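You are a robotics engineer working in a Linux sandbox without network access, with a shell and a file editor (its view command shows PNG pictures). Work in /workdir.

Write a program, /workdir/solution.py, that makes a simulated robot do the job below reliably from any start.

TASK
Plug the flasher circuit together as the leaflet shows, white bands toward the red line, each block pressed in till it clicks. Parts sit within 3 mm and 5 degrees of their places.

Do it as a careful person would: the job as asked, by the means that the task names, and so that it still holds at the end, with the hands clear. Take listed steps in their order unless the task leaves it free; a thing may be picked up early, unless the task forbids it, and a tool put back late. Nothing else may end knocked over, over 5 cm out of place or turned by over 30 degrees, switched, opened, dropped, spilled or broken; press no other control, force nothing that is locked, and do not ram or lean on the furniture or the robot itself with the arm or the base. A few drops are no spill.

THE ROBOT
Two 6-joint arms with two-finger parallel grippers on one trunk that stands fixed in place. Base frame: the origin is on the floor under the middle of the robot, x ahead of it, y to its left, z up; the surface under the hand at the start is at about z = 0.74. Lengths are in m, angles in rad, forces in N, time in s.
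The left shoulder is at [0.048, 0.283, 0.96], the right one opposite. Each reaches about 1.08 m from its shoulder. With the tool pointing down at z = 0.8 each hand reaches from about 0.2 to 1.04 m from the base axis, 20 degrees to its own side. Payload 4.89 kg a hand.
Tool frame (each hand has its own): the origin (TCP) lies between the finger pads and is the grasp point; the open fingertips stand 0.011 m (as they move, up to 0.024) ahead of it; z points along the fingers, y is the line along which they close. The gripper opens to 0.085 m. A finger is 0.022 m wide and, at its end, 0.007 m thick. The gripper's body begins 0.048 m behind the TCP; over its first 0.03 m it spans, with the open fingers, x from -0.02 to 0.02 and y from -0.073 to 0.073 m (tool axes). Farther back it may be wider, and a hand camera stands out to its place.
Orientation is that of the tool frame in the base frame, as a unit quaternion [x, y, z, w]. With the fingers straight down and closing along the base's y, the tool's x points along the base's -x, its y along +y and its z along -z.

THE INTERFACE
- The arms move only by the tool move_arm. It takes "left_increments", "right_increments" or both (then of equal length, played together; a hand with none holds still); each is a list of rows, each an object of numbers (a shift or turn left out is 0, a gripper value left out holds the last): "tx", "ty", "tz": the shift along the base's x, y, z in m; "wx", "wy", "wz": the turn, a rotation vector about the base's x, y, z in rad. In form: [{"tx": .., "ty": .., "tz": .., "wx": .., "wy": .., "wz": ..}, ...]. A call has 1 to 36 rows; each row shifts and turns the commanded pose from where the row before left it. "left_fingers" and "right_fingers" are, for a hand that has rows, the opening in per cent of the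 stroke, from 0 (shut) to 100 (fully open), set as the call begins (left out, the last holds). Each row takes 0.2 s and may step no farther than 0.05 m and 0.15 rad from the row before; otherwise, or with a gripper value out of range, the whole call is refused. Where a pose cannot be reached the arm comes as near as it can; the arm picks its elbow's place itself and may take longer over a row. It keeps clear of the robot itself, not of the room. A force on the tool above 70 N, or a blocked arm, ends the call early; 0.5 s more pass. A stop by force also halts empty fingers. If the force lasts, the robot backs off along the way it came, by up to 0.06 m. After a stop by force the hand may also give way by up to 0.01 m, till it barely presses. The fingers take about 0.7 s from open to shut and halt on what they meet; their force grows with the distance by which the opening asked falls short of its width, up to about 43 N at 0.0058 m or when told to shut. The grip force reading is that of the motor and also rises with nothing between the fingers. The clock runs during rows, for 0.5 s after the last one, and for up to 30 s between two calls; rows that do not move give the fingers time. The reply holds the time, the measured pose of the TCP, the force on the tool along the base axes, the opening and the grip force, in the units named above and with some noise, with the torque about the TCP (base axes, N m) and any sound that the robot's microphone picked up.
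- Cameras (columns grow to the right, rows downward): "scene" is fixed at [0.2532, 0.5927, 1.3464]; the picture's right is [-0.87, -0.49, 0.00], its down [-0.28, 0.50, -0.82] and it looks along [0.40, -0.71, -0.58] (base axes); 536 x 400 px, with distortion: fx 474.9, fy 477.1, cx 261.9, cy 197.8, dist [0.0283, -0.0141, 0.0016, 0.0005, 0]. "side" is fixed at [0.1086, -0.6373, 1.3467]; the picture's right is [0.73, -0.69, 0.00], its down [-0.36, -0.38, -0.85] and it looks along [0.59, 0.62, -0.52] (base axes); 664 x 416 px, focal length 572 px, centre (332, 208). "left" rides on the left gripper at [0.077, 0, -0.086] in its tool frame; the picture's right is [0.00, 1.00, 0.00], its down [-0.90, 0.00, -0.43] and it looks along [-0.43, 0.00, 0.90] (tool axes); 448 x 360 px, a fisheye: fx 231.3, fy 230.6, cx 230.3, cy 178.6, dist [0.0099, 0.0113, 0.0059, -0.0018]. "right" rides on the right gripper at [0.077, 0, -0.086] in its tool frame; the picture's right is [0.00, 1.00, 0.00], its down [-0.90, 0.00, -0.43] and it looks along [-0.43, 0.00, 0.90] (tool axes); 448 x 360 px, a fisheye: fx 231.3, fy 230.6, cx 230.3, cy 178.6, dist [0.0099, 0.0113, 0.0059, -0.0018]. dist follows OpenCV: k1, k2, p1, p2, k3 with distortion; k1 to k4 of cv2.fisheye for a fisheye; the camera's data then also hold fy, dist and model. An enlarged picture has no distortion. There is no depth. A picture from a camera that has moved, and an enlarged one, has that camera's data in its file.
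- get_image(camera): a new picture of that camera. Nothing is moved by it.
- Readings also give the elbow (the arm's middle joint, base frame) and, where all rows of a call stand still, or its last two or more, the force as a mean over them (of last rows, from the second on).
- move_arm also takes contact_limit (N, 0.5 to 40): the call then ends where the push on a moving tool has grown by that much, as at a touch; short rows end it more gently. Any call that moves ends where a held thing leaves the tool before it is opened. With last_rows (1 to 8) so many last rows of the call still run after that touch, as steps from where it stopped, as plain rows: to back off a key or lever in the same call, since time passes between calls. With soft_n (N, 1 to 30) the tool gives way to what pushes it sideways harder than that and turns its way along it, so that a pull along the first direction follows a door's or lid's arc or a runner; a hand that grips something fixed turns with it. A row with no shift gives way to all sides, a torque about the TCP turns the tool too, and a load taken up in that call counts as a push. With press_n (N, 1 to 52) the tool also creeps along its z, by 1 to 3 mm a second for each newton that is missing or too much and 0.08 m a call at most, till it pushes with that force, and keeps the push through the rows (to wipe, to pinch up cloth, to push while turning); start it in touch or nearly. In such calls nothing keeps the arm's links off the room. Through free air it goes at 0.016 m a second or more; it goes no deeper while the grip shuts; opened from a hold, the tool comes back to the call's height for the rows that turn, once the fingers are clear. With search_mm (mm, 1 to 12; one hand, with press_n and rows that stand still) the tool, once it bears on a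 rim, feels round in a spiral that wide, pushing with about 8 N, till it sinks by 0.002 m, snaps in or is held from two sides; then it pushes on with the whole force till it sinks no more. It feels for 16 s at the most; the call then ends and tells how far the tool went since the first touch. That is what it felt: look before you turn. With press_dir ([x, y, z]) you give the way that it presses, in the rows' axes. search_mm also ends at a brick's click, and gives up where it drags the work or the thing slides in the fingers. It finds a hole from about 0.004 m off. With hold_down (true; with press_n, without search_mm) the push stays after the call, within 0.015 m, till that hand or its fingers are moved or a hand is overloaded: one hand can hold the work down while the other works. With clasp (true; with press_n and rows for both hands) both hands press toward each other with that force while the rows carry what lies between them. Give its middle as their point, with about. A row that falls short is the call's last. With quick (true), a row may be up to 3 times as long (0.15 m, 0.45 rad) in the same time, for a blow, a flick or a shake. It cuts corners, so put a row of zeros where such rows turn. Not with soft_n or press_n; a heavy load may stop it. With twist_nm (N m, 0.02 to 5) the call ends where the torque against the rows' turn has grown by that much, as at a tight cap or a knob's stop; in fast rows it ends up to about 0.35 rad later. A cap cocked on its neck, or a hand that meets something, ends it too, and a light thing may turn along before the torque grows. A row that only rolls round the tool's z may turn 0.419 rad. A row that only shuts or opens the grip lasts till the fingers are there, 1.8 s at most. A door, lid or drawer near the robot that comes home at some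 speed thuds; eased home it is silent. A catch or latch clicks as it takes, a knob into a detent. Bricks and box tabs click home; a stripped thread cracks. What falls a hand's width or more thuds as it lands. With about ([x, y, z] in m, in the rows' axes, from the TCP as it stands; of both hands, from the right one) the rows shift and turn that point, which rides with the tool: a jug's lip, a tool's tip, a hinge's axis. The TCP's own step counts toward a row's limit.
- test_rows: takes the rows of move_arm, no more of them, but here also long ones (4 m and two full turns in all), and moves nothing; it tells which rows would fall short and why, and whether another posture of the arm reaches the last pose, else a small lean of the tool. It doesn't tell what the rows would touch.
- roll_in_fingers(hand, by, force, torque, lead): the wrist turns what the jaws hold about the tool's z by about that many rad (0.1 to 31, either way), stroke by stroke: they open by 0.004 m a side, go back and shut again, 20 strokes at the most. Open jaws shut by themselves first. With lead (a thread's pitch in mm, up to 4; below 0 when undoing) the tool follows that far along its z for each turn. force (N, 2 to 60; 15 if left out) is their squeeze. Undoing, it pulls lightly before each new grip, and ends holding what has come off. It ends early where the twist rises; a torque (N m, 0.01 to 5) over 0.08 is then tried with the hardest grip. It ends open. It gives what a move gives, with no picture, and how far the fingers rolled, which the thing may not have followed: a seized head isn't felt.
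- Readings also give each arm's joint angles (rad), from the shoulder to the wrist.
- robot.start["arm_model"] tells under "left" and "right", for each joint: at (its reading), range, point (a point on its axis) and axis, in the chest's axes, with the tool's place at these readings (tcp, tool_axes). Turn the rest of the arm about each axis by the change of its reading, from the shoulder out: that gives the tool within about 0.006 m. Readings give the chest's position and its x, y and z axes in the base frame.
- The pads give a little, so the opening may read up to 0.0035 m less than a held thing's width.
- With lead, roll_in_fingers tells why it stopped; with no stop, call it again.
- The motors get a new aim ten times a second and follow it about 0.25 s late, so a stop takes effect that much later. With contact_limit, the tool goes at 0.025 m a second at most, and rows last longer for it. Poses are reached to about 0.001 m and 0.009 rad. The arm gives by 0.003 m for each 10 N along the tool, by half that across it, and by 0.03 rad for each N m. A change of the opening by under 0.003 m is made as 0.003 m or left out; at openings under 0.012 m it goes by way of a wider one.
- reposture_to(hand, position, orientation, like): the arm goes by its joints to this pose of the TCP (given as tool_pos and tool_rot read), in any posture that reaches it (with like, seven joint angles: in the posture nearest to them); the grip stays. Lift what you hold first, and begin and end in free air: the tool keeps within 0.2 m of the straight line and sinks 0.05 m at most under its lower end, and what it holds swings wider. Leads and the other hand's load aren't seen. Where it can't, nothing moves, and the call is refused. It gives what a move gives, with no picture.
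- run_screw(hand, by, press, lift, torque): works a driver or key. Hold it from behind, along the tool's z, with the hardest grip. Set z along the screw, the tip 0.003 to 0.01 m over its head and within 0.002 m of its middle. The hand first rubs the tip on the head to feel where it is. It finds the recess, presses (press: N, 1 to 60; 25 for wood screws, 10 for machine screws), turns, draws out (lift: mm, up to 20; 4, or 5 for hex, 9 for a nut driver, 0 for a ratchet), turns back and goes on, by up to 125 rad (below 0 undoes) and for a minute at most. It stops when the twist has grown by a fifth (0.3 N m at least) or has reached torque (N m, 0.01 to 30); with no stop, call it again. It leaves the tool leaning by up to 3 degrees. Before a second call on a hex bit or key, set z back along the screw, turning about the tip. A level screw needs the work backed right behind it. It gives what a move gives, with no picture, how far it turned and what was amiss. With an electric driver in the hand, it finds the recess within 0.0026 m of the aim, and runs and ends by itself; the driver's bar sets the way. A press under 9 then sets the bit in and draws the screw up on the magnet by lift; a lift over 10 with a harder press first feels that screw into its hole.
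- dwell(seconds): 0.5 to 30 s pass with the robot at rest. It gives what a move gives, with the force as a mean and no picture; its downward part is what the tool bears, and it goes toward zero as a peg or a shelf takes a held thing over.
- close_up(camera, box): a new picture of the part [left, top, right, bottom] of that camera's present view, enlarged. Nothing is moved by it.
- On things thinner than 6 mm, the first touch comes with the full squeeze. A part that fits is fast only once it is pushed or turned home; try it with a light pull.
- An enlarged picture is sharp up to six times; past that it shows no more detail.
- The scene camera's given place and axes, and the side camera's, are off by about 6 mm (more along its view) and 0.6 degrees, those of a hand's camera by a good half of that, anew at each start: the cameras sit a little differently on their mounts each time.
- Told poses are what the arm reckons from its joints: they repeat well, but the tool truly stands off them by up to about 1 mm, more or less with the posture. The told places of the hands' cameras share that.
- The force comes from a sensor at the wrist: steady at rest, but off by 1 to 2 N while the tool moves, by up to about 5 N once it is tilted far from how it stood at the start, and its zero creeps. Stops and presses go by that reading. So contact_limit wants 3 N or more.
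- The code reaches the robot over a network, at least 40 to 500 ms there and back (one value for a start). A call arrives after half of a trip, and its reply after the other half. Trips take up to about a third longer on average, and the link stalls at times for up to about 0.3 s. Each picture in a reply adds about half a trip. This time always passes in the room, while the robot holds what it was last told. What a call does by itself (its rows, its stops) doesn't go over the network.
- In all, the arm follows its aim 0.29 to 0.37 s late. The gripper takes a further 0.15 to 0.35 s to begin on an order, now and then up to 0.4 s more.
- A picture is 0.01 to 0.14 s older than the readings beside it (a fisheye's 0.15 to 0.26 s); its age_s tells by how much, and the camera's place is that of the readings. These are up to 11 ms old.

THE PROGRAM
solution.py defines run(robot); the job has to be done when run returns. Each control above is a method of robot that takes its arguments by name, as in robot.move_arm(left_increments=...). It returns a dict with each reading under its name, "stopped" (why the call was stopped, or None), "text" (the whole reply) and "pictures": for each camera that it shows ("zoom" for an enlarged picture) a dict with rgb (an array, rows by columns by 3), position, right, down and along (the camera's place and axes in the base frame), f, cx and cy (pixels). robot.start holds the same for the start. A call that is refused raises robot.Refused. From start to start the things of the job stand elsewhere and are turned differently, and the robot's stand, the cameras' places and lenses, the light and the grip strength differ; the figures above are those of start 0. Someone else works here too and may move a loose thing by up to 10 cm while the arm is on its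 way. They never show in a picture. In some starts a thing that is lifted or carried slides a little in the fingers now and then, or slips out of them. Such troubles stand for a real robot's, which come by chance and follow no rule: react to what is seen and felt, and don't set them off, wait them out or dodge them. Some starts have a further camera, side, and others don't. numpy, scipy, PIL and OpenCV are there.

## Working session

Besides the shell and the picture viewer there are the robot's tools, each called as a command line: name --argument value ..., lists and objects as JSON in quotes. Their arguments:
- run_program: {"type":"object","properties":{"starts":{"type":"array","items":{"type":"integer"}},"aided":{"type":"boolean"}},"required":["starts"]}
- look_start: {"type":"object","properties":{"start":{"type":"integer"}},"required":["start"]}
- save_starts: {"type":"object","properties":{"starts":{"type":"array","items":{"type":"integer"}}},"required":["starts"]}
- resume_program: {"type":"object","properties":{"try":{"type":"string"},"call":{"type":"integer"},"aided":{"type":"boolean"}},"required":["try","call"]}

Start 0 reads:
time: 0.0
left_tool_pos: [0.631, 0.236, 1.0731]
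left_tool_rot: [0.0, 1.0, 0.0, 0.0]
left_wrist_force: [0.0, 0.0, 0.0]
left_wrist_torque: [0.0, 0.0, 0.0]
left_gripper_width: 0.0851
left_grip_force: 0.0
left_joint angles: [0.087, 0.23, 0.0, 1.491, 1.721, 1.571, 0.087]
left_elbow: [0.1561, 0.405, 1.3739]
right_tool_pos: [0.6212, -0.3223, 1.0478]
right_tool_rot: [-0.001, 1.0, 0.0, 0.0]
right_wrist_force: [0.0, 0.0, 0.0]
right_wrist_torque: [0.0, 0.0, 0.0]
right_gripper_width: 0.0851
right_grip_force: 0.0
right_joint angles: [-0.066, 0.169, 0.0, 1.63, 1.799, 1.571, -0.066]
right_elbow: [0.1319, -0.4179, 1.379]
chest position: [0.0, 0.0002, 0.96]
chest axes: [[1.0, 0.0004, 0.0], [-0.0004, 1.0, 0.0], [0.0, 0.0, 1.0]]
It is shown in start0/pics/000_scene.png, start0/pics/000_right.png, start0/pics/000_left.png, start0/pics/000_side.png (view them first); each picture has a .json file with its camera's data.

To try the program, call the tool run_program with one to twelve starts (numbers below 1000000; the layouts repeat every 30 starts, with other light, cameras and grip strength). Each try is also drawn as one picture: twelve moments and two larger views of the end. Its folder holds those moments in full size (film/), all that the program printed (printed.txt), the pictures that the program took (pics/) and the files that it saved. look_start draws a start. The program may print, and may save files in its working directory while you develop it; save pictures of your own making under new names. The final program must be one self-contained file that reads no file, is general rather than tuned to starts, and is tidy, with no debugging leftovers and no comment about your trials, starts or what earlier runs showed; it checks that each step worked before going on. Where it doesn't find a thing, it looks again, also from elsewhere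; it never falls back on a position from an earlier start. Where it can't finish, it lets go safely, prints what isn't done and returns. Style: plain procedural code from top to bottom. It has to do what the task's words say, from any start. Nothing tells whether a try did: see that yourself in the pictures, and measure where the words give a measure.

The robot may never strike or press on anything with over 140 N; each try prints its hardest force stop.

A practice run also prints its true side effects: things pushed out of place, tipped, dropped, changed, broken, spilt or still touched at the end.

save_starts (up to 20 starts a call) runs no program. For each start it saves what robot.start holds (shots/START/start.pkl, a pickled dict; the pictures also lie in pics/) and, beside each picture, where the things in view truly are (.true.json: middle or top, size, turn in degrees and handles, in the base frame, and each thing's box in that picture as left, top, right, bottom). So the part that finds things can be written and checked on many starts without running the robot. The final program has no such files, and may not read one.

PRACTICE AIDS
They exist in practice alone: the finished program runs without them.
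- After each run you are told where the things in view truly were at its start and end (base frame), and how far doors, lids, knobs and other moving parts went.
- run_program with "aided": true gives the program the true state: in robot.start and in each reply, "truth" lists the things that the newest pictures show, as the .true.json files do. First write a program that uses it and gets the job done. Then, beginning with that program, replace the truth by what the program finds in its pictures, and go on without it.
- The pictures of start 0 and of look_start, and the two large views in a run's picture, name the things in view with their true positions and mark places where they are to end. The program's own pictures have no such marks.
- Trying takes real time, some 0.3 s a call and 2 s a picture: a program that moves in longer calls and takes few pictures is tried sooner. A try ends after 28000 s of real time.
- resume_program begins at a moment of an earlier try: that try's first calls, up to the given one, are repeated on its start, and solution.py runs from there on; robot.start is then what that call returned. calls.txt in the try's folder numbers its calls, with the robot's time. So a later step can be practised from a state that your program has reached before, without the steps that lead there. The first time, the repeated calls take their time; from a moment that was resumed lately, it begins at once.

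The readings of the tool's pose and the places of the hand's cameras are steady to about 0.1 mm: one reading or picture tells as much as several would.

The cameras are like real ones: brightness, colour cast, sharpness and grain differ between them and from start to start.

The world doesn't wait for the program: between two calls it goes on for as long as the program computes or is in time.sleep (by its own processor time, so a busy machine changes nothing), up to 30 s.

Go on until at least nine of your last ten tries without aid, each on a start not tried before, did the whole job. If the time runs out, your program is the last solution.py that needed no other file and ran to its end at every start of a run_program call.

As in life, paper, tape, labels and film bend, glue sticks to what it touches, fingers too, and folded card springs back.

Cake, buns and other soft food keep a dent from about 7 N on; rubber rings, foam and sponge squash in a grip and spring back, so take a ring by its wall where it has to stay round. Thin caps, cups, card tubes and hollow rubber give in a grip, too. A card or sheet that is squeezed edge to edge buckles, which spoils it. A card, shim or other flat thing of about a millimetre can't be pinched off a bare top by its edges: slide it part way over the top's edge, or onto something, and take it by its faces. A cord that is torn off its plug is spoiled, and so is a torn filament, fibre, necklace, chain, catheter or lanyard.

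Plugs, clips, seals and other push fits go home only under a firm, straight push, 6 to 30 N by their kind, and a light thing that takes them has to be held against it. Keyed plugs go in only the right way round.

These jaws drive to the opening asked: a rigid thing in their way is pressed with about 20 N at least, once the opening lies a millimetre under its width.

```bash
cd /workdir; ls -laR . | head -60; cat start0/pics/*.json; nproc; free -g; python3 -c "import cv2, scipy, numpy; print(cv2.__version__, scipy.__version__, numpy.__version__)"
```

```text
.:
total 16
drwxr-xr-x  4 agent agent 4096 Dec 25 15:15 .
drwxr-xr-x 22 root  root  4096 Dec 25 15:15 ..
drwxr-xr-x  2 agent agent 4096 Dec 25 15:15 pics
drwxr-xr-x  3 agent agent 4096 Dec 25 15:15 start0

./pics:
total 8
drwxr-xr-x 2 agent agent 4096 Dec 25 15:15 .
drwxr-xr-x 4 agent agent 4096 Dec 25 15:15 ..

./start0:
total 12
drwxr-xr-x 3 agent agent 4096 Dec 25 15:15 .
drwxr-xr-x 4 agent agent 4096 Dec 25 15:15 ..
drwxr-xr-x 2 agent agent 4096 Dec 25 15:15 pics

./start0/pics:
total 1300
drwxr-xr-x 2 agent agent   4096 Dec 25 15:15 .
drwxr-xr-x 3 agent agent   4096 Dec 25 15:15 ..
-rw-r--r-- 1 agent agent    266 Jan  1  1970 000_left.json
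-rw-r--r-- 1 agent agent 280131 Jan  1  1970 000_left.png
-rw-r--r-- 1 agent agent    271 Jan  1  1970 000_right.json
-rw-r--r-- 1 agent agent 256426 Jan  1  1970 000_right.png
-rw-r--r-- 1 agent agent    276 Jan  1  1970 000_scene.json
-rw-r--r-- 1 agent agent 334055 Jan  1  1970 000_scene.png
-rw-r--r-- 1 agent agent    198 Jan  1  1970 000_side.json
-rw-r--r-- 1 agent agent 428032 Jan  1  1970 000_side.png
{"position": [0.5528, 0.236, 1.158], "right": [-0.0009, 1.0, 0.001], "down": [0.903, 0.0004, 0.4296], "along": [0.4296, 0.0013, -0.903], "f": 231.3, "cx": 230.3, "cy": 178.6, "fy": 230.6, "dist": [0.0099, 0.0113, 0.0059, -0.0018], "model": "fisheye", "age_s": 0.177}{"position": [0.5459, -0.3229, 1.1345], "right": [-0.0011, 1.0, 0.0006], "down": [0.9028, 0.0007, 0.4299], "along": [0.4299, 0.001, -0.9028], "f": 231.3, "cx": 230.3, "cy": 178.6, "fy": 230.6, "dist": [0.0099, 0.0113, 0.0059, -0.0018], "model": "fisheye", "age_s": 0.162}{"position": [0.2532, 0.5927, 1.3464], "right": [-0.8723, -0.489, 0.0], "down": [-0.2818, 0.5028, -0.8172], "along": [0.3996, -0.7128, -0.5764], "f": 474.9, "cx": 261.9, "cy": 197.8, "fy": 477.1, "dist": [0.0283, -0.0141, 0.0016, 0.0005, 0], "model": "radial", "age_s": 0.119}{"position": [0.1086, -0.6373, 1.3467], "right": [0.7278, -0.6858, 0.0], "down": [-0.356, -0.3778, -0.8547], "along": [0.5862, 0.6221, -0.5191], "f": 571.5, "cx": 332.0, "cy": 208.0, "age_s": 0.117}2
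               total        used        free      shared  buff/cache   available
Mem:               3           0           3           0           0           3
Swap:              0           0           0
4.12.0 1.16.1 2.3.5
```

View /workdir/start0/pics/000_scene.png

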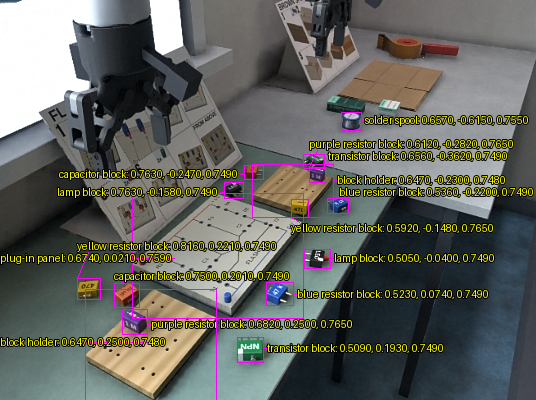

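View /workdir/start0/pics/000_right.png

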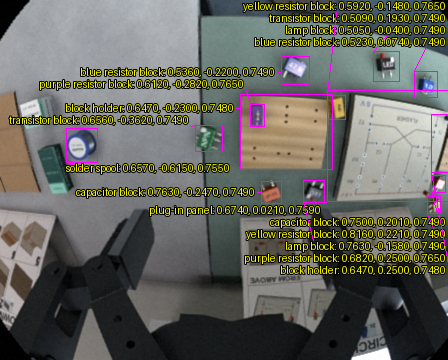

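View /workdir/start0/pics/000_left.png

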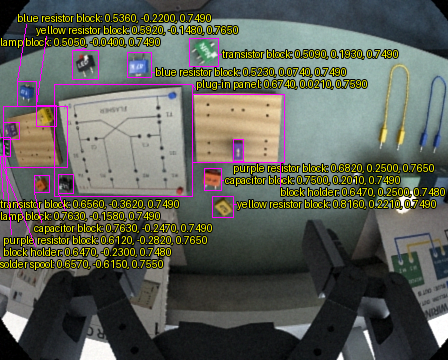

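View /workdir/start0/pics/000_side.png

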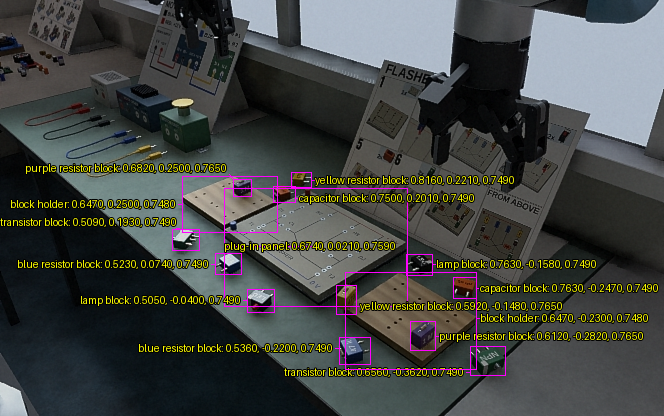

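save_starts --starts '[0,1,2,3,4,5,6,7,8,9,10,11,12,13,14,15,16,17,18,19]'

```text
shots/0: start.pkl, pics/000_scene.true.json, pics/000_right.true.json, pics/000_left.true.json, pics/000_side.true.json
shots/1: start.pkl, pics/000_scene.true.json, pics/000_right.true.json, pics/000_left.true.json, pics/000_side.true.json
shots/2: start.pkl, pics/000_scene.true.json, pics/000_right.true.json, pics/000_left.true.json, pics/000_side.true.json
shots/3: start.pkl, pics/000_scene.true.json, pics/000_right.true.json, pics/000_left.true.json, pics/000_side.true.json
shots/4: start.pkl, pics/000_scene.true.json, pics/000_right.true.json, pics/000_left.true.json, pics/000_side.true.json
shots/5: start.pkl, pics/000_scene.true.json, pics/000_right.true.json, pics/000_left.true.json, pics/000_side.true.json
shots/6: start.pkl, pics/000_scene.true.json, pics/000_right.true.json, pics/000_left.true.json, pics/000_side.true.json
shots/7: start.pkl, pics/000_scene.true.json, pics/000_right.true.json, pics/000_left.true.json, pics/000_side.true.json
shots/8: start.pkl, pics/000_scene.true.json, pics/000_right.true.json, pics/000_left.true.json, pics/000_side.true.json
shots/9: start.pkl, pics/000_scene.true.json, pics/000_right.true.json, pics/000_left.true.json, pics/000_side.true.json
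shots/10: start.pkl, pics/000_scene.true.json, pics/000_right.true.json, pics/000_left.true.json, pics/000_side.true.json
shots/11: start.pkl, pics/000_scene.true.json, pics/000_right.true.json, pics/000_left.true.json, pics/000_side.true.json
shots/12: start.pkl, pics/000_scene.true.json, pics/000_right.true.json, pics/000_left.true.json, pics/000_side.true.json
shots/13: start.pkl, pics/000_scene.true.json, pics/000_right.true.json, pics/000_left.true.json, pics/000_side.true.json
shots/14: start.pkl, pics/000_scene.true.json, pics/000_right.true.json, pics/000_left.true.json, pics/000_side.true.json
shots/15: start.pkl, pics/000_scene.true.json, pics/000_right.true.json, pics/000_left.true.json, pics/000_side.true.json
shots/16: start.pkl, pics/000_scene.true.json, pics/000_right.true.json, pics/000_left.true.json, pics/000_side.true.json
shots/17: start.pkl, pics/000_scene.true.json, pics/000_right.true.json, pics/000_left.true.json, pics/000_side.true.json
shots/18: start.pkl, pics/000_scene.true.json, pics/000_right.true.json, pics/000_left.true.json, pics/000_side.true.json
shots/19: start.pkl, pics/000_scene.true.json, pics/000_right.true.json, pics/000_left.true.json, pics/000_side.true.json
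```

save_starts --starts '[20,21,22,23,24,25,26,27,28,29]'

```text
shots/20: start.pkl, pics/000_scene.true.json, pics/000_right.true.json, pics/000_left.true.json, pics/000_side.true.json
shots/21: start.pkl, pics/000_scene.true.json, pics/000_right.true.json, pics/000_left.true.json, pics/000_side.true.json
shots/22: start.pkl, pics/000_scene.true.json, pics/000_right.true.json, pics/000_left.true.json, pics/000_side.true.json
shots/23: start.pkl, pics/000_scene.true.json, pics/000_right.true.json, pics/000_left.true.json, pics/000_side.true.json
shots/24: start.pkl, pics/000_scene.true.json, pics/000_right.true.json, pics/000_left.true.json, pics/000_side.true.json
shots/25: start.pkl, pics/000_scene.true.json, pics/000_right.true.json, pics/000_left.true.json, pics/000_side.true.json
shots/26: start.pkl, pics/000_scene.true.json, pics/000_right.true.json, pics/000_left.true.json, pics/000_side.true.json
shots/27: start.pkl, pics/000_scene.true.json, pics/000_right.true.json, pics/000_left.true.json, pics/000_side.true.json
shots/28: start.pkl, pics/000_scene.true.json, pics/000_right.true.json, pics/000_left.true.json, pics/000_side.true.json
shots/29: start.pkl, pics/000_scene.true.json, pics/000_right.true.json, pics/000_left.true.json, pics/000_side.true.json
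```

```bash
cd /workdir; ls shots/0 shots/0/pics; cat shots/0/pics/000_scene.true.json; python3 -c "
import pickle
d=pickle.load(open('shots/0/start.pkl','rb'))
for k,v in d.items():
    if k=='pictures':
        for c,p in v.items(): print(c,{a:(b.shape if hasattr(b,'shape') else b) for a,b in p.items()})
    else: print(k,repr(v))
"
```

```text
shots/0:
pics
start.pkl

shots/0/pics:
000_left.json
000_left.png
000_left.true.json
000_right.json
000_right.png
000_right.true.json
000_scene.json
000_scene.png
000_scene.true.json
000_side.json
000_side.png
000_side.true.json
{"time_s": 0.0, "things": [{"name": "plug-in panel", "centre": [0.674, 0.021, 0.759], "size": [0.264, 0.214, 0.038], "yaw": -90.0, "tilt": 0, "foot_top_z": [0.74, 0.778], "box": [132, 193, 303, 318]}, {"name": "blue resistor block", "centre": [0.523, 0.074, 0.749], "size": [0.018, 0.032, 0.041], "yaw": 178.0, "tilt": 90, "foot_top_z": [0.74, 0.758], "box": [266, 282, 293, 305]}, {"name": "capacitor block", "centre": [0.75, 0.201, 0.749], "size": [0.032, 0.018, 0.043], "yaw": -102.0, "tilt": 90, "foot_top_z": [0.74, 0.758], "box": [114, 283, 139, 307]}, {"name": "lamp block", "centre": [0.505, -0.04, 0.749], "size": [0.018, 0.032, 0.046], "yaw": 4.0, "tilt": 90, "foot_top_z": [0.74, 0.758], "box": [304, 249, 330, 268]}, {"name": "transistor block", "centre": [0.509, 0.193, 0.749], "size": [0.018, 0.038, 0.042], "yaw": -139.0, "tilt": 90, "foot_top_z": [0.74, 0.758], "box": [237, 337, 263, 362]}, {"name": "yellow resistor block", "centre": [0.816, 0.221, 0.749], "size": [0.018, 0.032, 0.041], "yaw": -53.0, "tilt": 90, "foot_top_z": [0.74, 0.758], "box": [77, 278, 100, 299]}, {"name": "yellow resistor block", "centre": [0.592, -0.148, 0.765], "size": [0.018, 0.032, 0.041], "yaw": -73.0, "tilt": 3, "foot_top_z":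 [0.744, 0.786], "box": [291, 199, 308, 217]}, {"name": "transistor block", "centre": [0.656, -0.362, 0.749], "size": [0.018, 0.038, 0.042], "yaw": 108.0, "tilt": 90, "foot_top_z": [0.74, 0.758], "box": [303, 154, 324, 168]}, {"name": "lamp block", "centre": [0.763, -0.158, 0.749], "size": [0.018, 0.032, 0.046], "yaw": 16.0, "tilt": 90, "foot_top_z": [0.74, 0.758], "box": [224, 182, 243, 198]}, {"name": "capacitor block", "centre": [0.763, -0.247, 0.749], "size": [0.032, 0.018, 0.043], "yaw": 113.0, "tilt": 90, "foot_top_z": [0.74, 0.758], "box": [244, 165, 263, 179]}, {"name": "blue resistor block", "centre": [0.536, -0.22, 0.749], "size": [0.018, 0.032, 0.041], "yaw": -23.0, "tilt": 90, "foot_top_z": [0.74, 0.758], "box": [327, 198, 348, 213]}, {"name": "purple resistor block", "centre": [0.612, -0.282, 0.765], "size": [0.018, 0.032, 0.041], "yaw": -90.0, "tilt": 0, "foot_top_z": [0.745, 0.786], "box": [309, 167, 325, 182]}, {"name": "purple resistor block", "centre": [0.682, 0.25, 0.765], "size": [0.018, 0.032, 0.041], "yaw": -90.0, "tilt": 0, "foot_top_z": [0.745, 0.786], "box": [122, 309, 147, 334]}, {"name": "block holder", "centre": [0.647, -0.23, 0.748], "size": [0.152, 0.128, 0.017], "yaw": -90.0, "tilt": 0, "foot_top_z": [0.74, 0.757], "box": [252, 164, 333, 217]}, {"name": "block holder", "centre": [0.647, 0.25, 0.748], "size": [0.152, 0.128, 0.017], "yaw": -90.0, "tilt": 0, "foot_top_z": [0.74, 0.757], "box": [85, 289, 216, 401]}, {"name": "solder spool", "centre": [0.657, -0.615, 0.755], "size": [0.054, 0.054, 0.03], "yaw": -90.0, "tilt": 0, "foot_top_z": [0.74, 0.77], "box": [341, 112, 361, 130]}]}stopped None
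text 'time: 0.0\nleft_tool_pos: [0.631, 0.236, 1.0731]\nleft_tool_rot: [0.0, 1.0, 0.0, 0.0]\nleft_wrist_force: [0.0, 0.0, 0.0]\nleft_wrist_torque: [0.0, 0.0, 0.0]\nleft_gripper_width: 0.0851\nleft_grip_force: 0.0\nleft_joint angles: [0.087, 0.23, 0.0, 1.491, 1.721, 1.571, 0.087]\nleft_elbow: [0.1561, 0.405, 1.3739]\nright_tool_pos: [0.6212, -0.3223, 1.0478]\nright_tool_rot: [-0.001, 1.0, 0.0, 0.0]\nright_wrist_force: [0.0, 0.0, 0.0]\nright_wrist_torque: [0.0, 0.0, 0.0]\nright_gripper_width: 0.0851\nright_grip_force: 0.0\nright_joint angles: [-0.066, 0.169, 0.0, 1.63, 1.799, 1.571, -0.066]\nright_elbow: [0.1319, -0.4179, 1.379]\nchest position: [0.0, 0.0002, 0.96]\nchest axes: [[1.0, 0.0004, 0.0], [-0.0004, 1.0, 0.0], [0.0, 0.0, 1.0]]'
time 0.0
left_tool_pos [0.631, 0.236, 1.0731]
left_tool_rot [0.0, 1.0, 0.0, 0.0]
left_wrist_force [0.0, 0.0, 0.0]
left_wrist_torque [0.0, 0.0, 0.0]
left_gripper_width 0.0851
left_grip_force 0.0
left_joint angles [0.087, 0.23, 0.0, 1.491, 1.721, 1.571, 0.087]
left_elbow [0.1561, 0.405, 1.3739]
right_tool_pos [0.6212, -0.3223, 1.0478]
right_tool_rot [-0.001, 1.0, 0.0, 0.0]
right_wrist_force [0.0, 0.0, 0.0]
right_wrist_torque [0.0, 0.0, 0.0]
right_gripper_width 0.0851
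right_grip_force 0.0
right_joint angles [-0.066, 0.169, 0.0, 1.63, 1.799, 1.571, -0.066]
right_elbow [0.1319, -0.4179, 1.379]
chest position [0.0, 0.0002, 0.96]
chest axes [[1.0, 0.0004, 0.0], [-0.0004, 1.0, 0.0], [0.0, 0.0, 1.0]]
scene {'position': (3,), 'right': (3,), 'down': (3,), 'along': (3,), 'f': 474.9, 'cx': 261.9, 'cy': 197.8, 'fy': 477.1, 'dist': (5,), 'model': 'radial', 'age_s': 0.119, 'rgb': (400, 536, 3)}
right {'position': (3,), 'right': (3,), 'down': (3,), 'along': (3,), 'f': 231.3, 'cx': 230.3, 'cy': 178.6, 'fy': 230.6, 'dist': (4,), 'model': 'fisheye', 'age_s': 0.162, 'rgb': (360, 448, 3)}
left {'position': (3,), 'right': (3,), 'down': (3,), 'along': (3,), 'f': 231.3, 'cx': 230.3, 'cy': 178.6, 'fy': 230.6, 'dist': (4,), 'model': 'fisheye', 'age_s': 0.177, 'rgb': (360, 448, 3)}
side {'position': (3,), 'right': (3,), 'down': (3,), 'along': (3,), 'f': 571.5, 'cx': 332.0, 'cy': 208.0, 'age_s': 0.117, 'rgb': (416, 664, 3)}
arm_model {'left': {'at': [0.08657, 0.23056, 0.0, 1.48999, 1.72072, 1.5708, 0.08692], 'range': [[-2.96706, 2.96706], [-1.65806, 1.95477], [0.0, 0.0], [0.03491, 2.86234], [-1.15192, 4.76475], [-2.96706, 2.96706], [-3.05433, 3.05433]], 'point': [[0.06, 0.42, 0.0], [0.0481, 0.2825, 0.0], [0.0481, 0.2825, 0.0], [0.1562, 0.4046, 0.4137], [0.5423, 0.3711, 0.3552], [0.5314, 0.2446, 0.3552], [0.631, 0.2359, 0.2553]], 'axis': [[0.0, 0.0, -1.0], [0.0865, 0.9963, 0.0], [0.0, 0.0, 0.0], [0.0865, 0.9963, 0.0], [-0.0865, -0.9963, 0.0], [0.9963, -0.0865, 0.0002], [-0.0002, 0.0, 1.0]], 'slides': [False, False, False, False, False, False, False], 'tcp': [0.631, 0.2359, 0.1132], 'tool_axes': [[-1.0, -0.0003, -0.0002], [-0.0003, 1.0, 0.0], [0.0002, 0.0, -1.0]]}, 'right': {'at': [-0.06562, 0.16965, 0.0, 1.62996, 1.79996, 1.57132, -0.06632], 'range': [[-2.96706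, 2.96706], [-1.65806, 1.95477], [0.0, 0.0], [0.03491, 2.86234], [-1.15192, 4.76475], [-2.96706, 2.96706], [-3.05433, 3.05433]], 'point': [[0.06, -0.42, 0.0], [0.0691, -0.2823, 0.0], [0.0691, -0.2823, 0.0], [0.132, -0.4177, 0.4189], [0.513, -0.4428, 0.33], [0.5213, -0.3161, 0.33], [0.6212, -0.3227, 0.23]], 'axis': [[0.0, 0.0, 1.0], [0.0656, 0.9978, 0.0], [0.0, 0.0, 0.0], [0.0656, 0.9978, 0.0], [-0.0656, -0.9978, 0.0], [-0.9978, 0.0656, -0.0004], [0.0004, -0.0005, -1.0]], 'slides': [False, False, False, False, False, False, False], 'tcp': [0.6212, -0.3228, 0.088], 'tool_axes': [[-1.0, -0.0007, -0.0004], [-0.0007, 1.0, -0.0005], [0.0004, -0.0005, -1.0]]}}
```

```bash
cd /workdir; mkdir -p dev v; cat > dev/mont.py <<'E'
import pickle,sys,numpy as np,cv2
cam=sys.argv[1]; ss=[int(a) for a in sys.argv[3:]]
ims=[]
for s in ss:
    d=pickle.load(open(f'shots/{s}/start.pkl','rb'))
    im=d['pictures'][cam]['rgb'][:,:,::-1].copy()
    im=cv2.resize(im,(536,400))
    cv2.putText(im,str(s),(5,20),0,0.7,(0,255,255),2); ims.append(im)
while len(ims)%3: ims.append(ims[0]*0)
cv2.imwrite(sys.argv[2],np.vstack([np.hstack(ims[i:i+3]) for i in range(0,len(ims),3)]))
E
python3 dev/mont.py scene v/a.png 0 1 2 3 4 5 6 7 8; python3 dev/mont.py left v/b.png 0 1 2 3 4 5 6 7 8
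python3 - <<'E'
import json,glob,pickle
for s in range(30):
    T={}
    for f in glob.glob(f'shots/{s}/pics/*.true.json'):
        for t in json.load(open(f))['things']: T[(t['name'],tuple(t['centre']))]=t
    d=pickle.load(open(f'shots/{s}/start.pkl','rb'))
    print('==',s,d['left_tool_pos'],d['right_tool_pos'],d['chest position'],list(d['pictures']), d['pictures']['left']['rgb'].shape, d['pictures']['left']['f'])
    if s<6:
      for k,t in sorted(T.items()): print('  ',t['name'],t['centre'],t['size'],t['yaw'],t['tilt'],t['foot_top_z'])
E
```

```text
== 0 [0.631, 0.236, 1.0731] [0.6212, -0.3223, 1.0478] [0.0, 0.0002, 0.96] ['scene', 'right', 'left', 'side'] (360, 448, 3) 231.3
   block holder [0.647, -0.23, 0.748] [0.152, 0.128, 0.017] -90.0 0 [0.74, 0.757]
   block holder [0.647, 0.25, 0.748] [0.152, 0.128, 0.017] -90.0 0 [0.74, 0.757]
   blue resistor block [0.523, 0.074, 0.749] [0.018, 0.032, 0.041] 178.0 90 [0.74, 0.758]
   blue resistor block [0.536, -0.22, 0.749] [0.018, 0.032, 0.041] -23.0 90 [0.74, 0.758]
   capacitor block [0.75, 0.201, 0.749] [0.032, 0.018, 0.043] -102.0 90 [0.74, 0.758]
   capacitor block [0.763, -0.247, 0.749] [0.032, 0.018, 0.043] 113.0 90 [0.74, 0.758]
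   lamp block [0.505, -0.04, 0.749] [0.018, 0.032, 0.046] 4.0 90 [0.74, 0.758]
   lamp block [0.763, -0.158, 0.749] [0.018, 0.032, 0.046] 16.0 90 [0.74, 0.758]
   plug-in panel [0.674, 0.021, 0.759] [0.264, 0.214, 0.038] -90.0 0 [0.74, 0.778]
   purple resistor block [0.612, -0.282, 0.765] [0.018, 0.032, 0.041] -90.0 0 [0.745, 0.786]
   purple resistor block [0.682, 0.25, 0.765] [0.018, 0.032, 0.041] -90.0 0 [0.745, 0.786]
   solder spool [0.657, -0.615, 0.755] [0.054, 0.054, 0.03] -90.0 0 [0.74, 0.77]
   transistor block [0.509, 0.193, 0.749] [0.018, 0.038, 0.042] -139.0 90 [0.74, 0.758]
   transistor block [0.656, -0.362, 0.749] [0.018, 0.038, 0.042] 108.0 90 [0.74, 0.758]
   yellow resistor block [0.592, -0.148, 0.765] [0.018, 0.032, 0.041] -73.0 3 [0.744, 0.786]
   yellow resistor block [0.816, 0.221, 0.749] [0.018, 0.032, 0.041] -53.0 90 [0.74, 0.758]
== 1 [0.5338, 0.1693, 1.0856] [0.5321, -0.1755, 1.0663] [0.0002, 0.0, 0.9601] ['scene', 'right', 'left', 'side'] (360, 448, 3) 231.3
   block holder [0.597, -0.23, 0.748] [0.152, 0.128, 0.017] -90.0 0 [0.74, 0.757]
   block holder [0.597, 0.25, 0.748] [0.152, 0.128, 0.017] -90.0 0 [0.74, 0.757]
   blue resistor block [0.467, 0.192, 0.749] [0.018, 0.032, 0.041] -89.0 90 [0.74, 0.758]
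   blue resistor block [0.783, -0.285, 0.749] [0.018, 0.032, 0.041] -10.0 90 [0.74, 0.758]
   capacitor block [0.464, 0.282, 0.749] [0.032, 0.018, 0.043] -24.0 90 [0.74, 0.758]
   capacitor block [0.531, -0.324, 0.749] [0.032, 0.018, 0.043] 34.0 90 [0.74, 0.758]
   lamp block [0.448, -0.015, 0.749] [0.018, 0.032, 0.046] 127.0 90 [0.74, 0.758]
   lamp block [0.72, 0.192, 0.749] [0.018, 0.032, 0.046] 172.0 90 [0.74, 0.758]
   leaflet [0.865, 0.009, 0.873] [0.42, 0.193, 0.265] -91.0 0 [0.74, 1.005]
   plug-in panel [0.634, -0.002, 0.759] [0.264, 0.214, 0.038] -88.0 0 [0.74, 0.778]
   purple resistor block [0.562, -0.282, 0.765] [0.018, 0.032, 0.041] -90.0 0 [0.745, 0.786]
   purple resistor block [0.632, 0.25, 0.765] [0.018, 0.032, 0.041] -90.0 0 [0.745, 0.786]
   transistor block [0.495, 0.34, 0.749] [0.018, 0.038, 0.042] 168.0 90 [0.74, 0.758]
   transistor block [0.721, -0.221, 0.749] [0.018, 0.038, 0.042] 67.0 90 [0.74, 0.758]
   yellow resistor block [0.757, -0.359, 0.749] [0.018, 0.032, 0.041] -112.0 90 [0.74, 0.758]
   yellow resistor block [0.802, 0.307, 0.749] [0.018, 0.032, 0.041] -85.0 90 [0.74, 0.758]
== 2 [0.6433, 0.3549, 1.0189] [0.685, -0.2142, 1.0272] [-0.0, 0.0002, 0.96] ['scene', 'right', 'left', 'side'] (360, 448, 3) 231.3
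   block holder [0.647, -0.23, 0.748] [0.152, 0.128, 0.017] -90.0 0 [0.74, 0.757]
   block holder [0.647, 0.25, 0.748] [0.152, 0.128, 0.017] -90.0 0 [0.74, 0.757]
   blue resistor block [0.496, 0.269, 0.749] [0.018, 0.032, 0.041] 93.0 90 [0.74, 0.758]
   blue resistor block [0.508, -0.178, 0.749] [0.018, 0.032, 0.041] -3.0 90 [0.74, 0.758]
   capacitor block [0.637, 0.426, 0.749] [0.032, 0.018, 0.043] -122.0 90 [0.74, 0.758]
   capacitor block [0.797, -0.236, 0.749] [0.032, 0.018, 0.043] -110.0 90 [0.74, 0.758]
   lamp block [0.613, -0.339, 0.749] [0.018, 0.032, 0.046] 106.0 90 [0.74, 0.758]
   lamp block [0.742, 0.382, 0.749] [0.018, 0.032, 0.046] -8.0 90 [0.74, 0.758]
   plug-in panel [0.671, -0.006, 0.759] [0.264, 0.214, 0.038] -90.0 0 [0.74, 0.778]
   purple resistor block [0.612, -0.282, 0.765] [0.018, 0.032, 0.041] -90.0 0 [0.745, 0.786]
   purple resistor block [0.682, 0.25, 0.765] [0.018, 0.032, 0.041] -90.0 0 [0.745, 0.786]
   transistor block [0.56, 0.403, 0.749] [0.018, 0.038, 0.042] -121.0 90 [0.74, 0.758]
   transistor block [0.743, -0.319, 0.749] [0.018, 0.038, 0.042] -94.0 90 [0.74, 0.758]
   yellow banana plug [0.65, 0.559, 0.746] [0.012, 0.012, 0.056] -90.0 90 [0.74, 0.752]
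   yellow resistor block [0.51, 0.193, 0.749] [0.018, 0.032, 0.041] 141.0 90 [0.74, 0.758]
   yellow resistor block [0.521, -0.053, 0.749] [0.018, 0.032, 0.041] -26.0 90 [0.74, 0.758]
== 3 [0.5493, 0.1115, 0.9887] [0.548, -0.3491, 1.0551] [-0.0001, -0.0, 0.9599] ['scene', 'right', 'left', 'side'] (360, 448, 3) 231.3
   block holder [0.647, -0.33, 0.748] [0.152, 0.128, 0.017] -90.0 0 [0.74, 0.757]
   block holder [0.647, 0.15, 0.748] [0.152, 0.128, 0.017] -90.0 0 [0.74, 0.757]
   blue resistor block [0.527, -0.306, 0.749] [0.018, 0.032, 0.041] 49.0 90 [0.74, 0.758]
   blue resistor block [0.665, 0.332, 0.749] [0.018, 0.032, 0.041] -39.0 90 [0.74, 0.758]
   capacitor block [0.488, -0.011, 0.749] [0.032, 0.018, 0.043] -106.0 90 [0.74, 0.758]
   capacitor block [0.77, -0.282, 0.749] [0.032, 0.018, 0.043] -95.0 90 [0.74, 0.758]
   lamp block [0.505, -0.232, 0.749] [0.018, 0.032, 0.046] 3.0 90 [0.74, 0.758]
   lamp block [0.632, 0.251, 0.749] [0.018, 0.032, 0.046] 94.0 90 [0.74, 0.758]
   plug-in panel [0.69, -0.088, 0.759] [0.264, 0.214, 0.038] -88.0 0 [0.74, 0.778]
   purple resistor block [0.612, -0.382, 0.765] [0.018, 0.032, 0.041] -90.0 0 [0.745, 0.786]
   purple resistor block [0.682, 0.15, 0.765] [0.018, 0.032, 0.041] -90.0 0 [0.745, 0.786]
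   transistor block [0.522, -0.414, 0.749] [0.018, 0.038, 0.042] 172.0 90 [0.74, 0.758]
   transistor block [0.53, 0.24, 0.749] [0.018, 0.038, 0.042] -9.0 90 [0.74, 0.758]
   yellow banana plug [0.65, 0.459, 0.746] [0.012, 0.012, 0.056] -90.0 90 [0.74, 0.752]
   yellow resistor block [0.501, 0.131, 0.749] [0.018, 0.032, 0.041] -126.0 90 [0.74, 0.758]
   yellow resistor block [0.612, -0.278, 0.765] [0.018, 0.032, 0.041] -90.0 0 [0.745, 0.786]
== 4 [0.7081, 0.3292, 1.0367] [0.5221, -0.205, 1.0919] [-0.0001, 0.0001, 0.9599] ['scene', 'right', 'left', 'side'] (360, 448, 3) 231.3
   block holder [0.647, -0.28, 0.748] [0.152, 0.128, 0.017] -90.0 0 [0.74, 0.757]
   block holder [0.647, 0.2, 0.748] [0.152, 0.128, 0.017] -90.0 0 [0.74, 0.757]
   blue resistor block [0.509, -0.314, 0.749] [0.018, 0.032, 0.041] 13.0 90 [0.74, 0.758]
   blue resistor block [0.516, 0.312, 0.749] [0.018, 0.032, 0.041] 8.0 90 [0.74, 0.758]
   capacitor block [0.676, 0.356, 0.749] [0.032, 0.018, 0.043] -88.0 90 [0.74, 0.758]
   capacitor block [0.777, -0.301, 0.749] [0.032, 0.018, 0.043] 125.0 90 [0.74, 0.758]
   lamp block [0.597, 0.312, 0.749] [0.018, 0.032, 0.046] -139.0 90 [0.74, 0.758]
   lamp block [0.736, -0.225, 0.749] [0.018, 0.032, 0.046] 143.0 90 [0.74, 0.758]
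   plug-in panel [0.641, -0.04, 0.759] [0.264, 0.214, 0.038] -95.0 0 [0.74, 0.778]
   purple resistor block [0.612, -0.332, 0.765] [0.018, 0.032, 0.041] -90.0 0 [0.745, 0.786]
   purple resistor block [0.682, 0.2, 0.765] [0.018, 0.032, 0.041] -90.0 0 [0.745, 0.786]
   transistor block [0.729, -0.377, 0.749] [0.018, 0.038, 0.042] -168.0 90 [0.74, 0.758]
   transistor block [0.74, 0.229, 0.749] [0.018, 0.038, 0.042] -93.0 90 [0.74, 0.758]
   yellow banana plug [0.65, 0.509, 0.746] [0.012, 0.012, 0.056] -90.0 90 [0.74, 0.752]
   yellow resistor block [0.518, -0.231, 0.749] [0.018, 0.032, 0.041] 174.0 90 [0.74, 0.758]
   yellow resistor block [0.523, 0.172, 0.749] [0.018, 0.032, 0.041] -41.0 90 [0.74, 0.758]
== 5 [0.6126, 0.2066, 1.0803] [0.6229, -0.3005, 1.0375] [-0.0, 0.0, 0.9599] ['scene', 'right', 'left', 'side'] (360, 448, 3) 231.3
   block holder [0.647, -0.28, 0.748] [0.152, 0.128, 0.017] -90.0 0 [0.74, 0.757]
   block holder [0.647, 0.2, 0.748] [0.152, 0.128, 0.017] -90.0 0 [0.74, 0.757]
   blue resistor block [0.517, 0.127, 0.749] [0.018, 0.032, 0.041] -73.0 90 [0.74, 0.758]
   blue resistor block [0.845, -0.335, 0.749] [0.018, 0.032, 0.041] -159.0 90 [0.74, 0.758]
   capacitor block [0.51, -0.293, 0.749] [0.032, 0.018, 0.043] 145.0 90 [0.74, 0.758]
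   capacitor block [0.535, 0.27, 0.749] [0.032, 0.018, 0.043] 14.0 90 [0.74, 0.758]
   lamp block [0.508, 0.045, 0.749] [0.018, 0.032, 0.046] 16.0 90 [0.74, 0.758]
   lamp block [0.699, -0.378, 0.749] [0.018, 0.032, 0.046] 30.0 90 [0.74, 0.758]
   leaflet [0.917, -0.065, 0.873] [0.42, 0.193, 0.265] -91.0 0 [0.74, 1.005]
   plug-in panel [0.667, -0.04, 0.759] [0.264, 0.214, 0.038] -90.0 0 [0.74, 0.778]
   purple resistor block [0.612, -0.332, 0.765] [0.018, 0.032, 0.041] -90.0 0 [0.745, 0.786]
   purple resistor block [0.682, 0.2, 0.765] [0.018, 0.032, 0.041] -90.0 0 [0.745, 0.786]
   transistor block [0.564, 0.348, 0.749] [0.018, 0.038, 0.042] 88.0 90 [0.74, 0.758]
   transistor block [0.572, -0.413, 0.749] [0.018, 0.038, 0.042] 88.0 90 [0.74, 0.758]
   yellow resistor block [0.493, -0.033, 0.749] [0.018, 0.032, 0.041] -75.0 90 [0.74, 0.758]
   yellow resistor block [0.503, -0.214, 0.749] [0.018, 0.032, 0.041] 180.0 90 [0.74, 0.758]
== 6 [0.5544, 0.2711, 1.0763] [0.5737, -0.3146, 1.052] [-0.0001, -0.0002, 0.9601] ['scene', 'right', 'left', 'side'] (360, 448, 3) 231.3
== 7 [0.5342, 0.1692, 1.0875] [0.5584, -0.3545, 1.0267] [-0.0001, -0.0002, 0.9601] ['scene', 'right', 'left', 'side'] (360, 448, 3) 231.3
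== 8 [0.5575, 0.2921, 1.0839] [0.6647, -0.3296, 1.0185] [0.0, -0.0, 0.96] ['scene', 'right', 'left', 'side'] (360, 448, 3) 231.3
== 9 [0.5506, 0.1044, 1.07] [0.6863, -0.387, 1.0051] [0.0, 0.0001, 0.9601] ['scene', 'right', 'left', 'side'] (360, 448, 3) 231.3
== 10 [0.5724, 0.3264, 0.9941] [0.6048, -0.1455, 1.0191] [0.0, -0.0, 0.9601] ['scene', 'right', 'left', 'side'] (360, 448, 3) 231.3
== 11 [0.617, 0.2156, 0.9901] [0.6556, -0.3488, 1.0613] [0.0, 0.0, 0.9601] ['scene', 'right', 'left', 'side'] (360, 448, 3) 231.3
== 12 [0.5093, 0.2345, 1.0699] [0.5766, -0.2112, 1.0161] [0.0001, 0.0002, 0.96] ['scene', 'right', 'left', 'side'] (360, 448, 3) 231.3
== 13 [0.6464, 0.3728, 1.0069] [0.6011, -0.2082, 1.0714] [0.0001, 0.0, 0.96] ['scene', 'right', 'left', 'side'] (360, 448, 3) 231.3
== 14 [0.6062, 0.2216, 1.0068] [0.5672, -0.2167, 1.0631] [0.0, 0.0001, 0.9597] ['scene', 'right', 'left', 'side'] (360, 448, 3) 231.3
== 15 [0.635, 0.1868, 0.9895] [0.549, -0.3491, 0.9887] [0.0001, -0.0001, 0.9599] ['scene', 'right', 'left', 'side'] (360, 448, 3) 231.3
== 16 [0.519, 0.2119, 1.0787] [0.5625, -0.3599, 1.006] [0.0, 0.0, 0.96] ['scene', 'right', 'left', 'side'] (360, 448, 3) 231.3
== 17 [0.575, 0.1582, 1.0337] [0.552, -0.3232, 1.0101] [-0.0, 0.0001, 0.9601] ['scene', 'right', 'left', 'side'] (360, 448, 3) 231.3
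== 18 [0.6856, 0.2521, 0.996] [0.5017, -0.2498, 1.0811] [0.0, -0.0001, 0.96] ['scene', 'right', 'left', 'side'] (360, 448, 3) 231.3
== 19 [0.5229, 0.2017, 1.0923] [0.5933, -0.1472, 0.9858] [-0.0001, 0.0001, 0.96] ['scene', 'right', 'left', 'side'] (360, 448, 3) 231.3
== 20 [0.5221, 0.204, 1.0657] [0.6775, -0.315, 1.011] [-0.0, -0.0001, 0.9601] ['scene', 'right', 'left', 'side'] (360, 448, 3) 231.3
== 21 [0.5336, 0.2862, 1.0083] [0.6124, -0.2987, 1.0603] [-0.0, -0.0, 0.96] ['scene', 'right', 'left', 'side'] (360, 448, 3) 231.3
== 22 [0.5754, 0.2257, 1.0631] [0.5798, -0.2804, 1.0907] [0.0001, -0.0, 0.9599] ['scene', 'right', 'left', 'side'] (360, 448, 3) 231.3
== 23 [0.626, 0.2442, 1.007] [0.4974, -0.258, 1.0501] [-0.0001, -0.0, 0.9601] ['scene', 'right', 'left', 'side'] (360, 448, 3) 231.3
== 24 [0.6392, 0.2061, 1.049] [0.5385, -0.2819, 1.0647] [-0.0, 0.0, 0.96] ['scene', 'right', 'left', 'side'] (360, 448, 3) 231.3
== 25 [0.6014, 0.3507, 1.0172] [0.519, -0.2117, 1.0464] [0.0, -0.0, 0.96] ['scene', 'right', 'left', 'side'] (360, 448, 3) 231.3
== 26 [0.7144, 0.3372, 1.0171] [0.6321, -0.2792, 1.0758] [0.0003, -0.0001, 0.96] ['scene', 'right', 'left', 'side'] (360, 448, 3) 231.3
== 27 [0.6849, 0.3169, 1.0272] [0.6163, -0.3319, 0.9983] [0.0001, -0.0001, 0.96] ['scene', 'right', 'left', 'side'] (360, 448, 3) 231.3
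== 28 [0.6798, 0.2536, 1.0054] [0.6571, -0.2863, 1.0016] [-0.0, 0.0001, 0.9601] ['scene', 'right', 'left', 'side'] (360, 448, 3) 231.3
== 29 [0.5558, 0.2572, 1.0011] [0.5448, -0.2668, 1.0757] [0.0001, 0.0002, 0.9601] ['scene', 'right', 'left', 'side'] (360, 448, 3) 231.3
```

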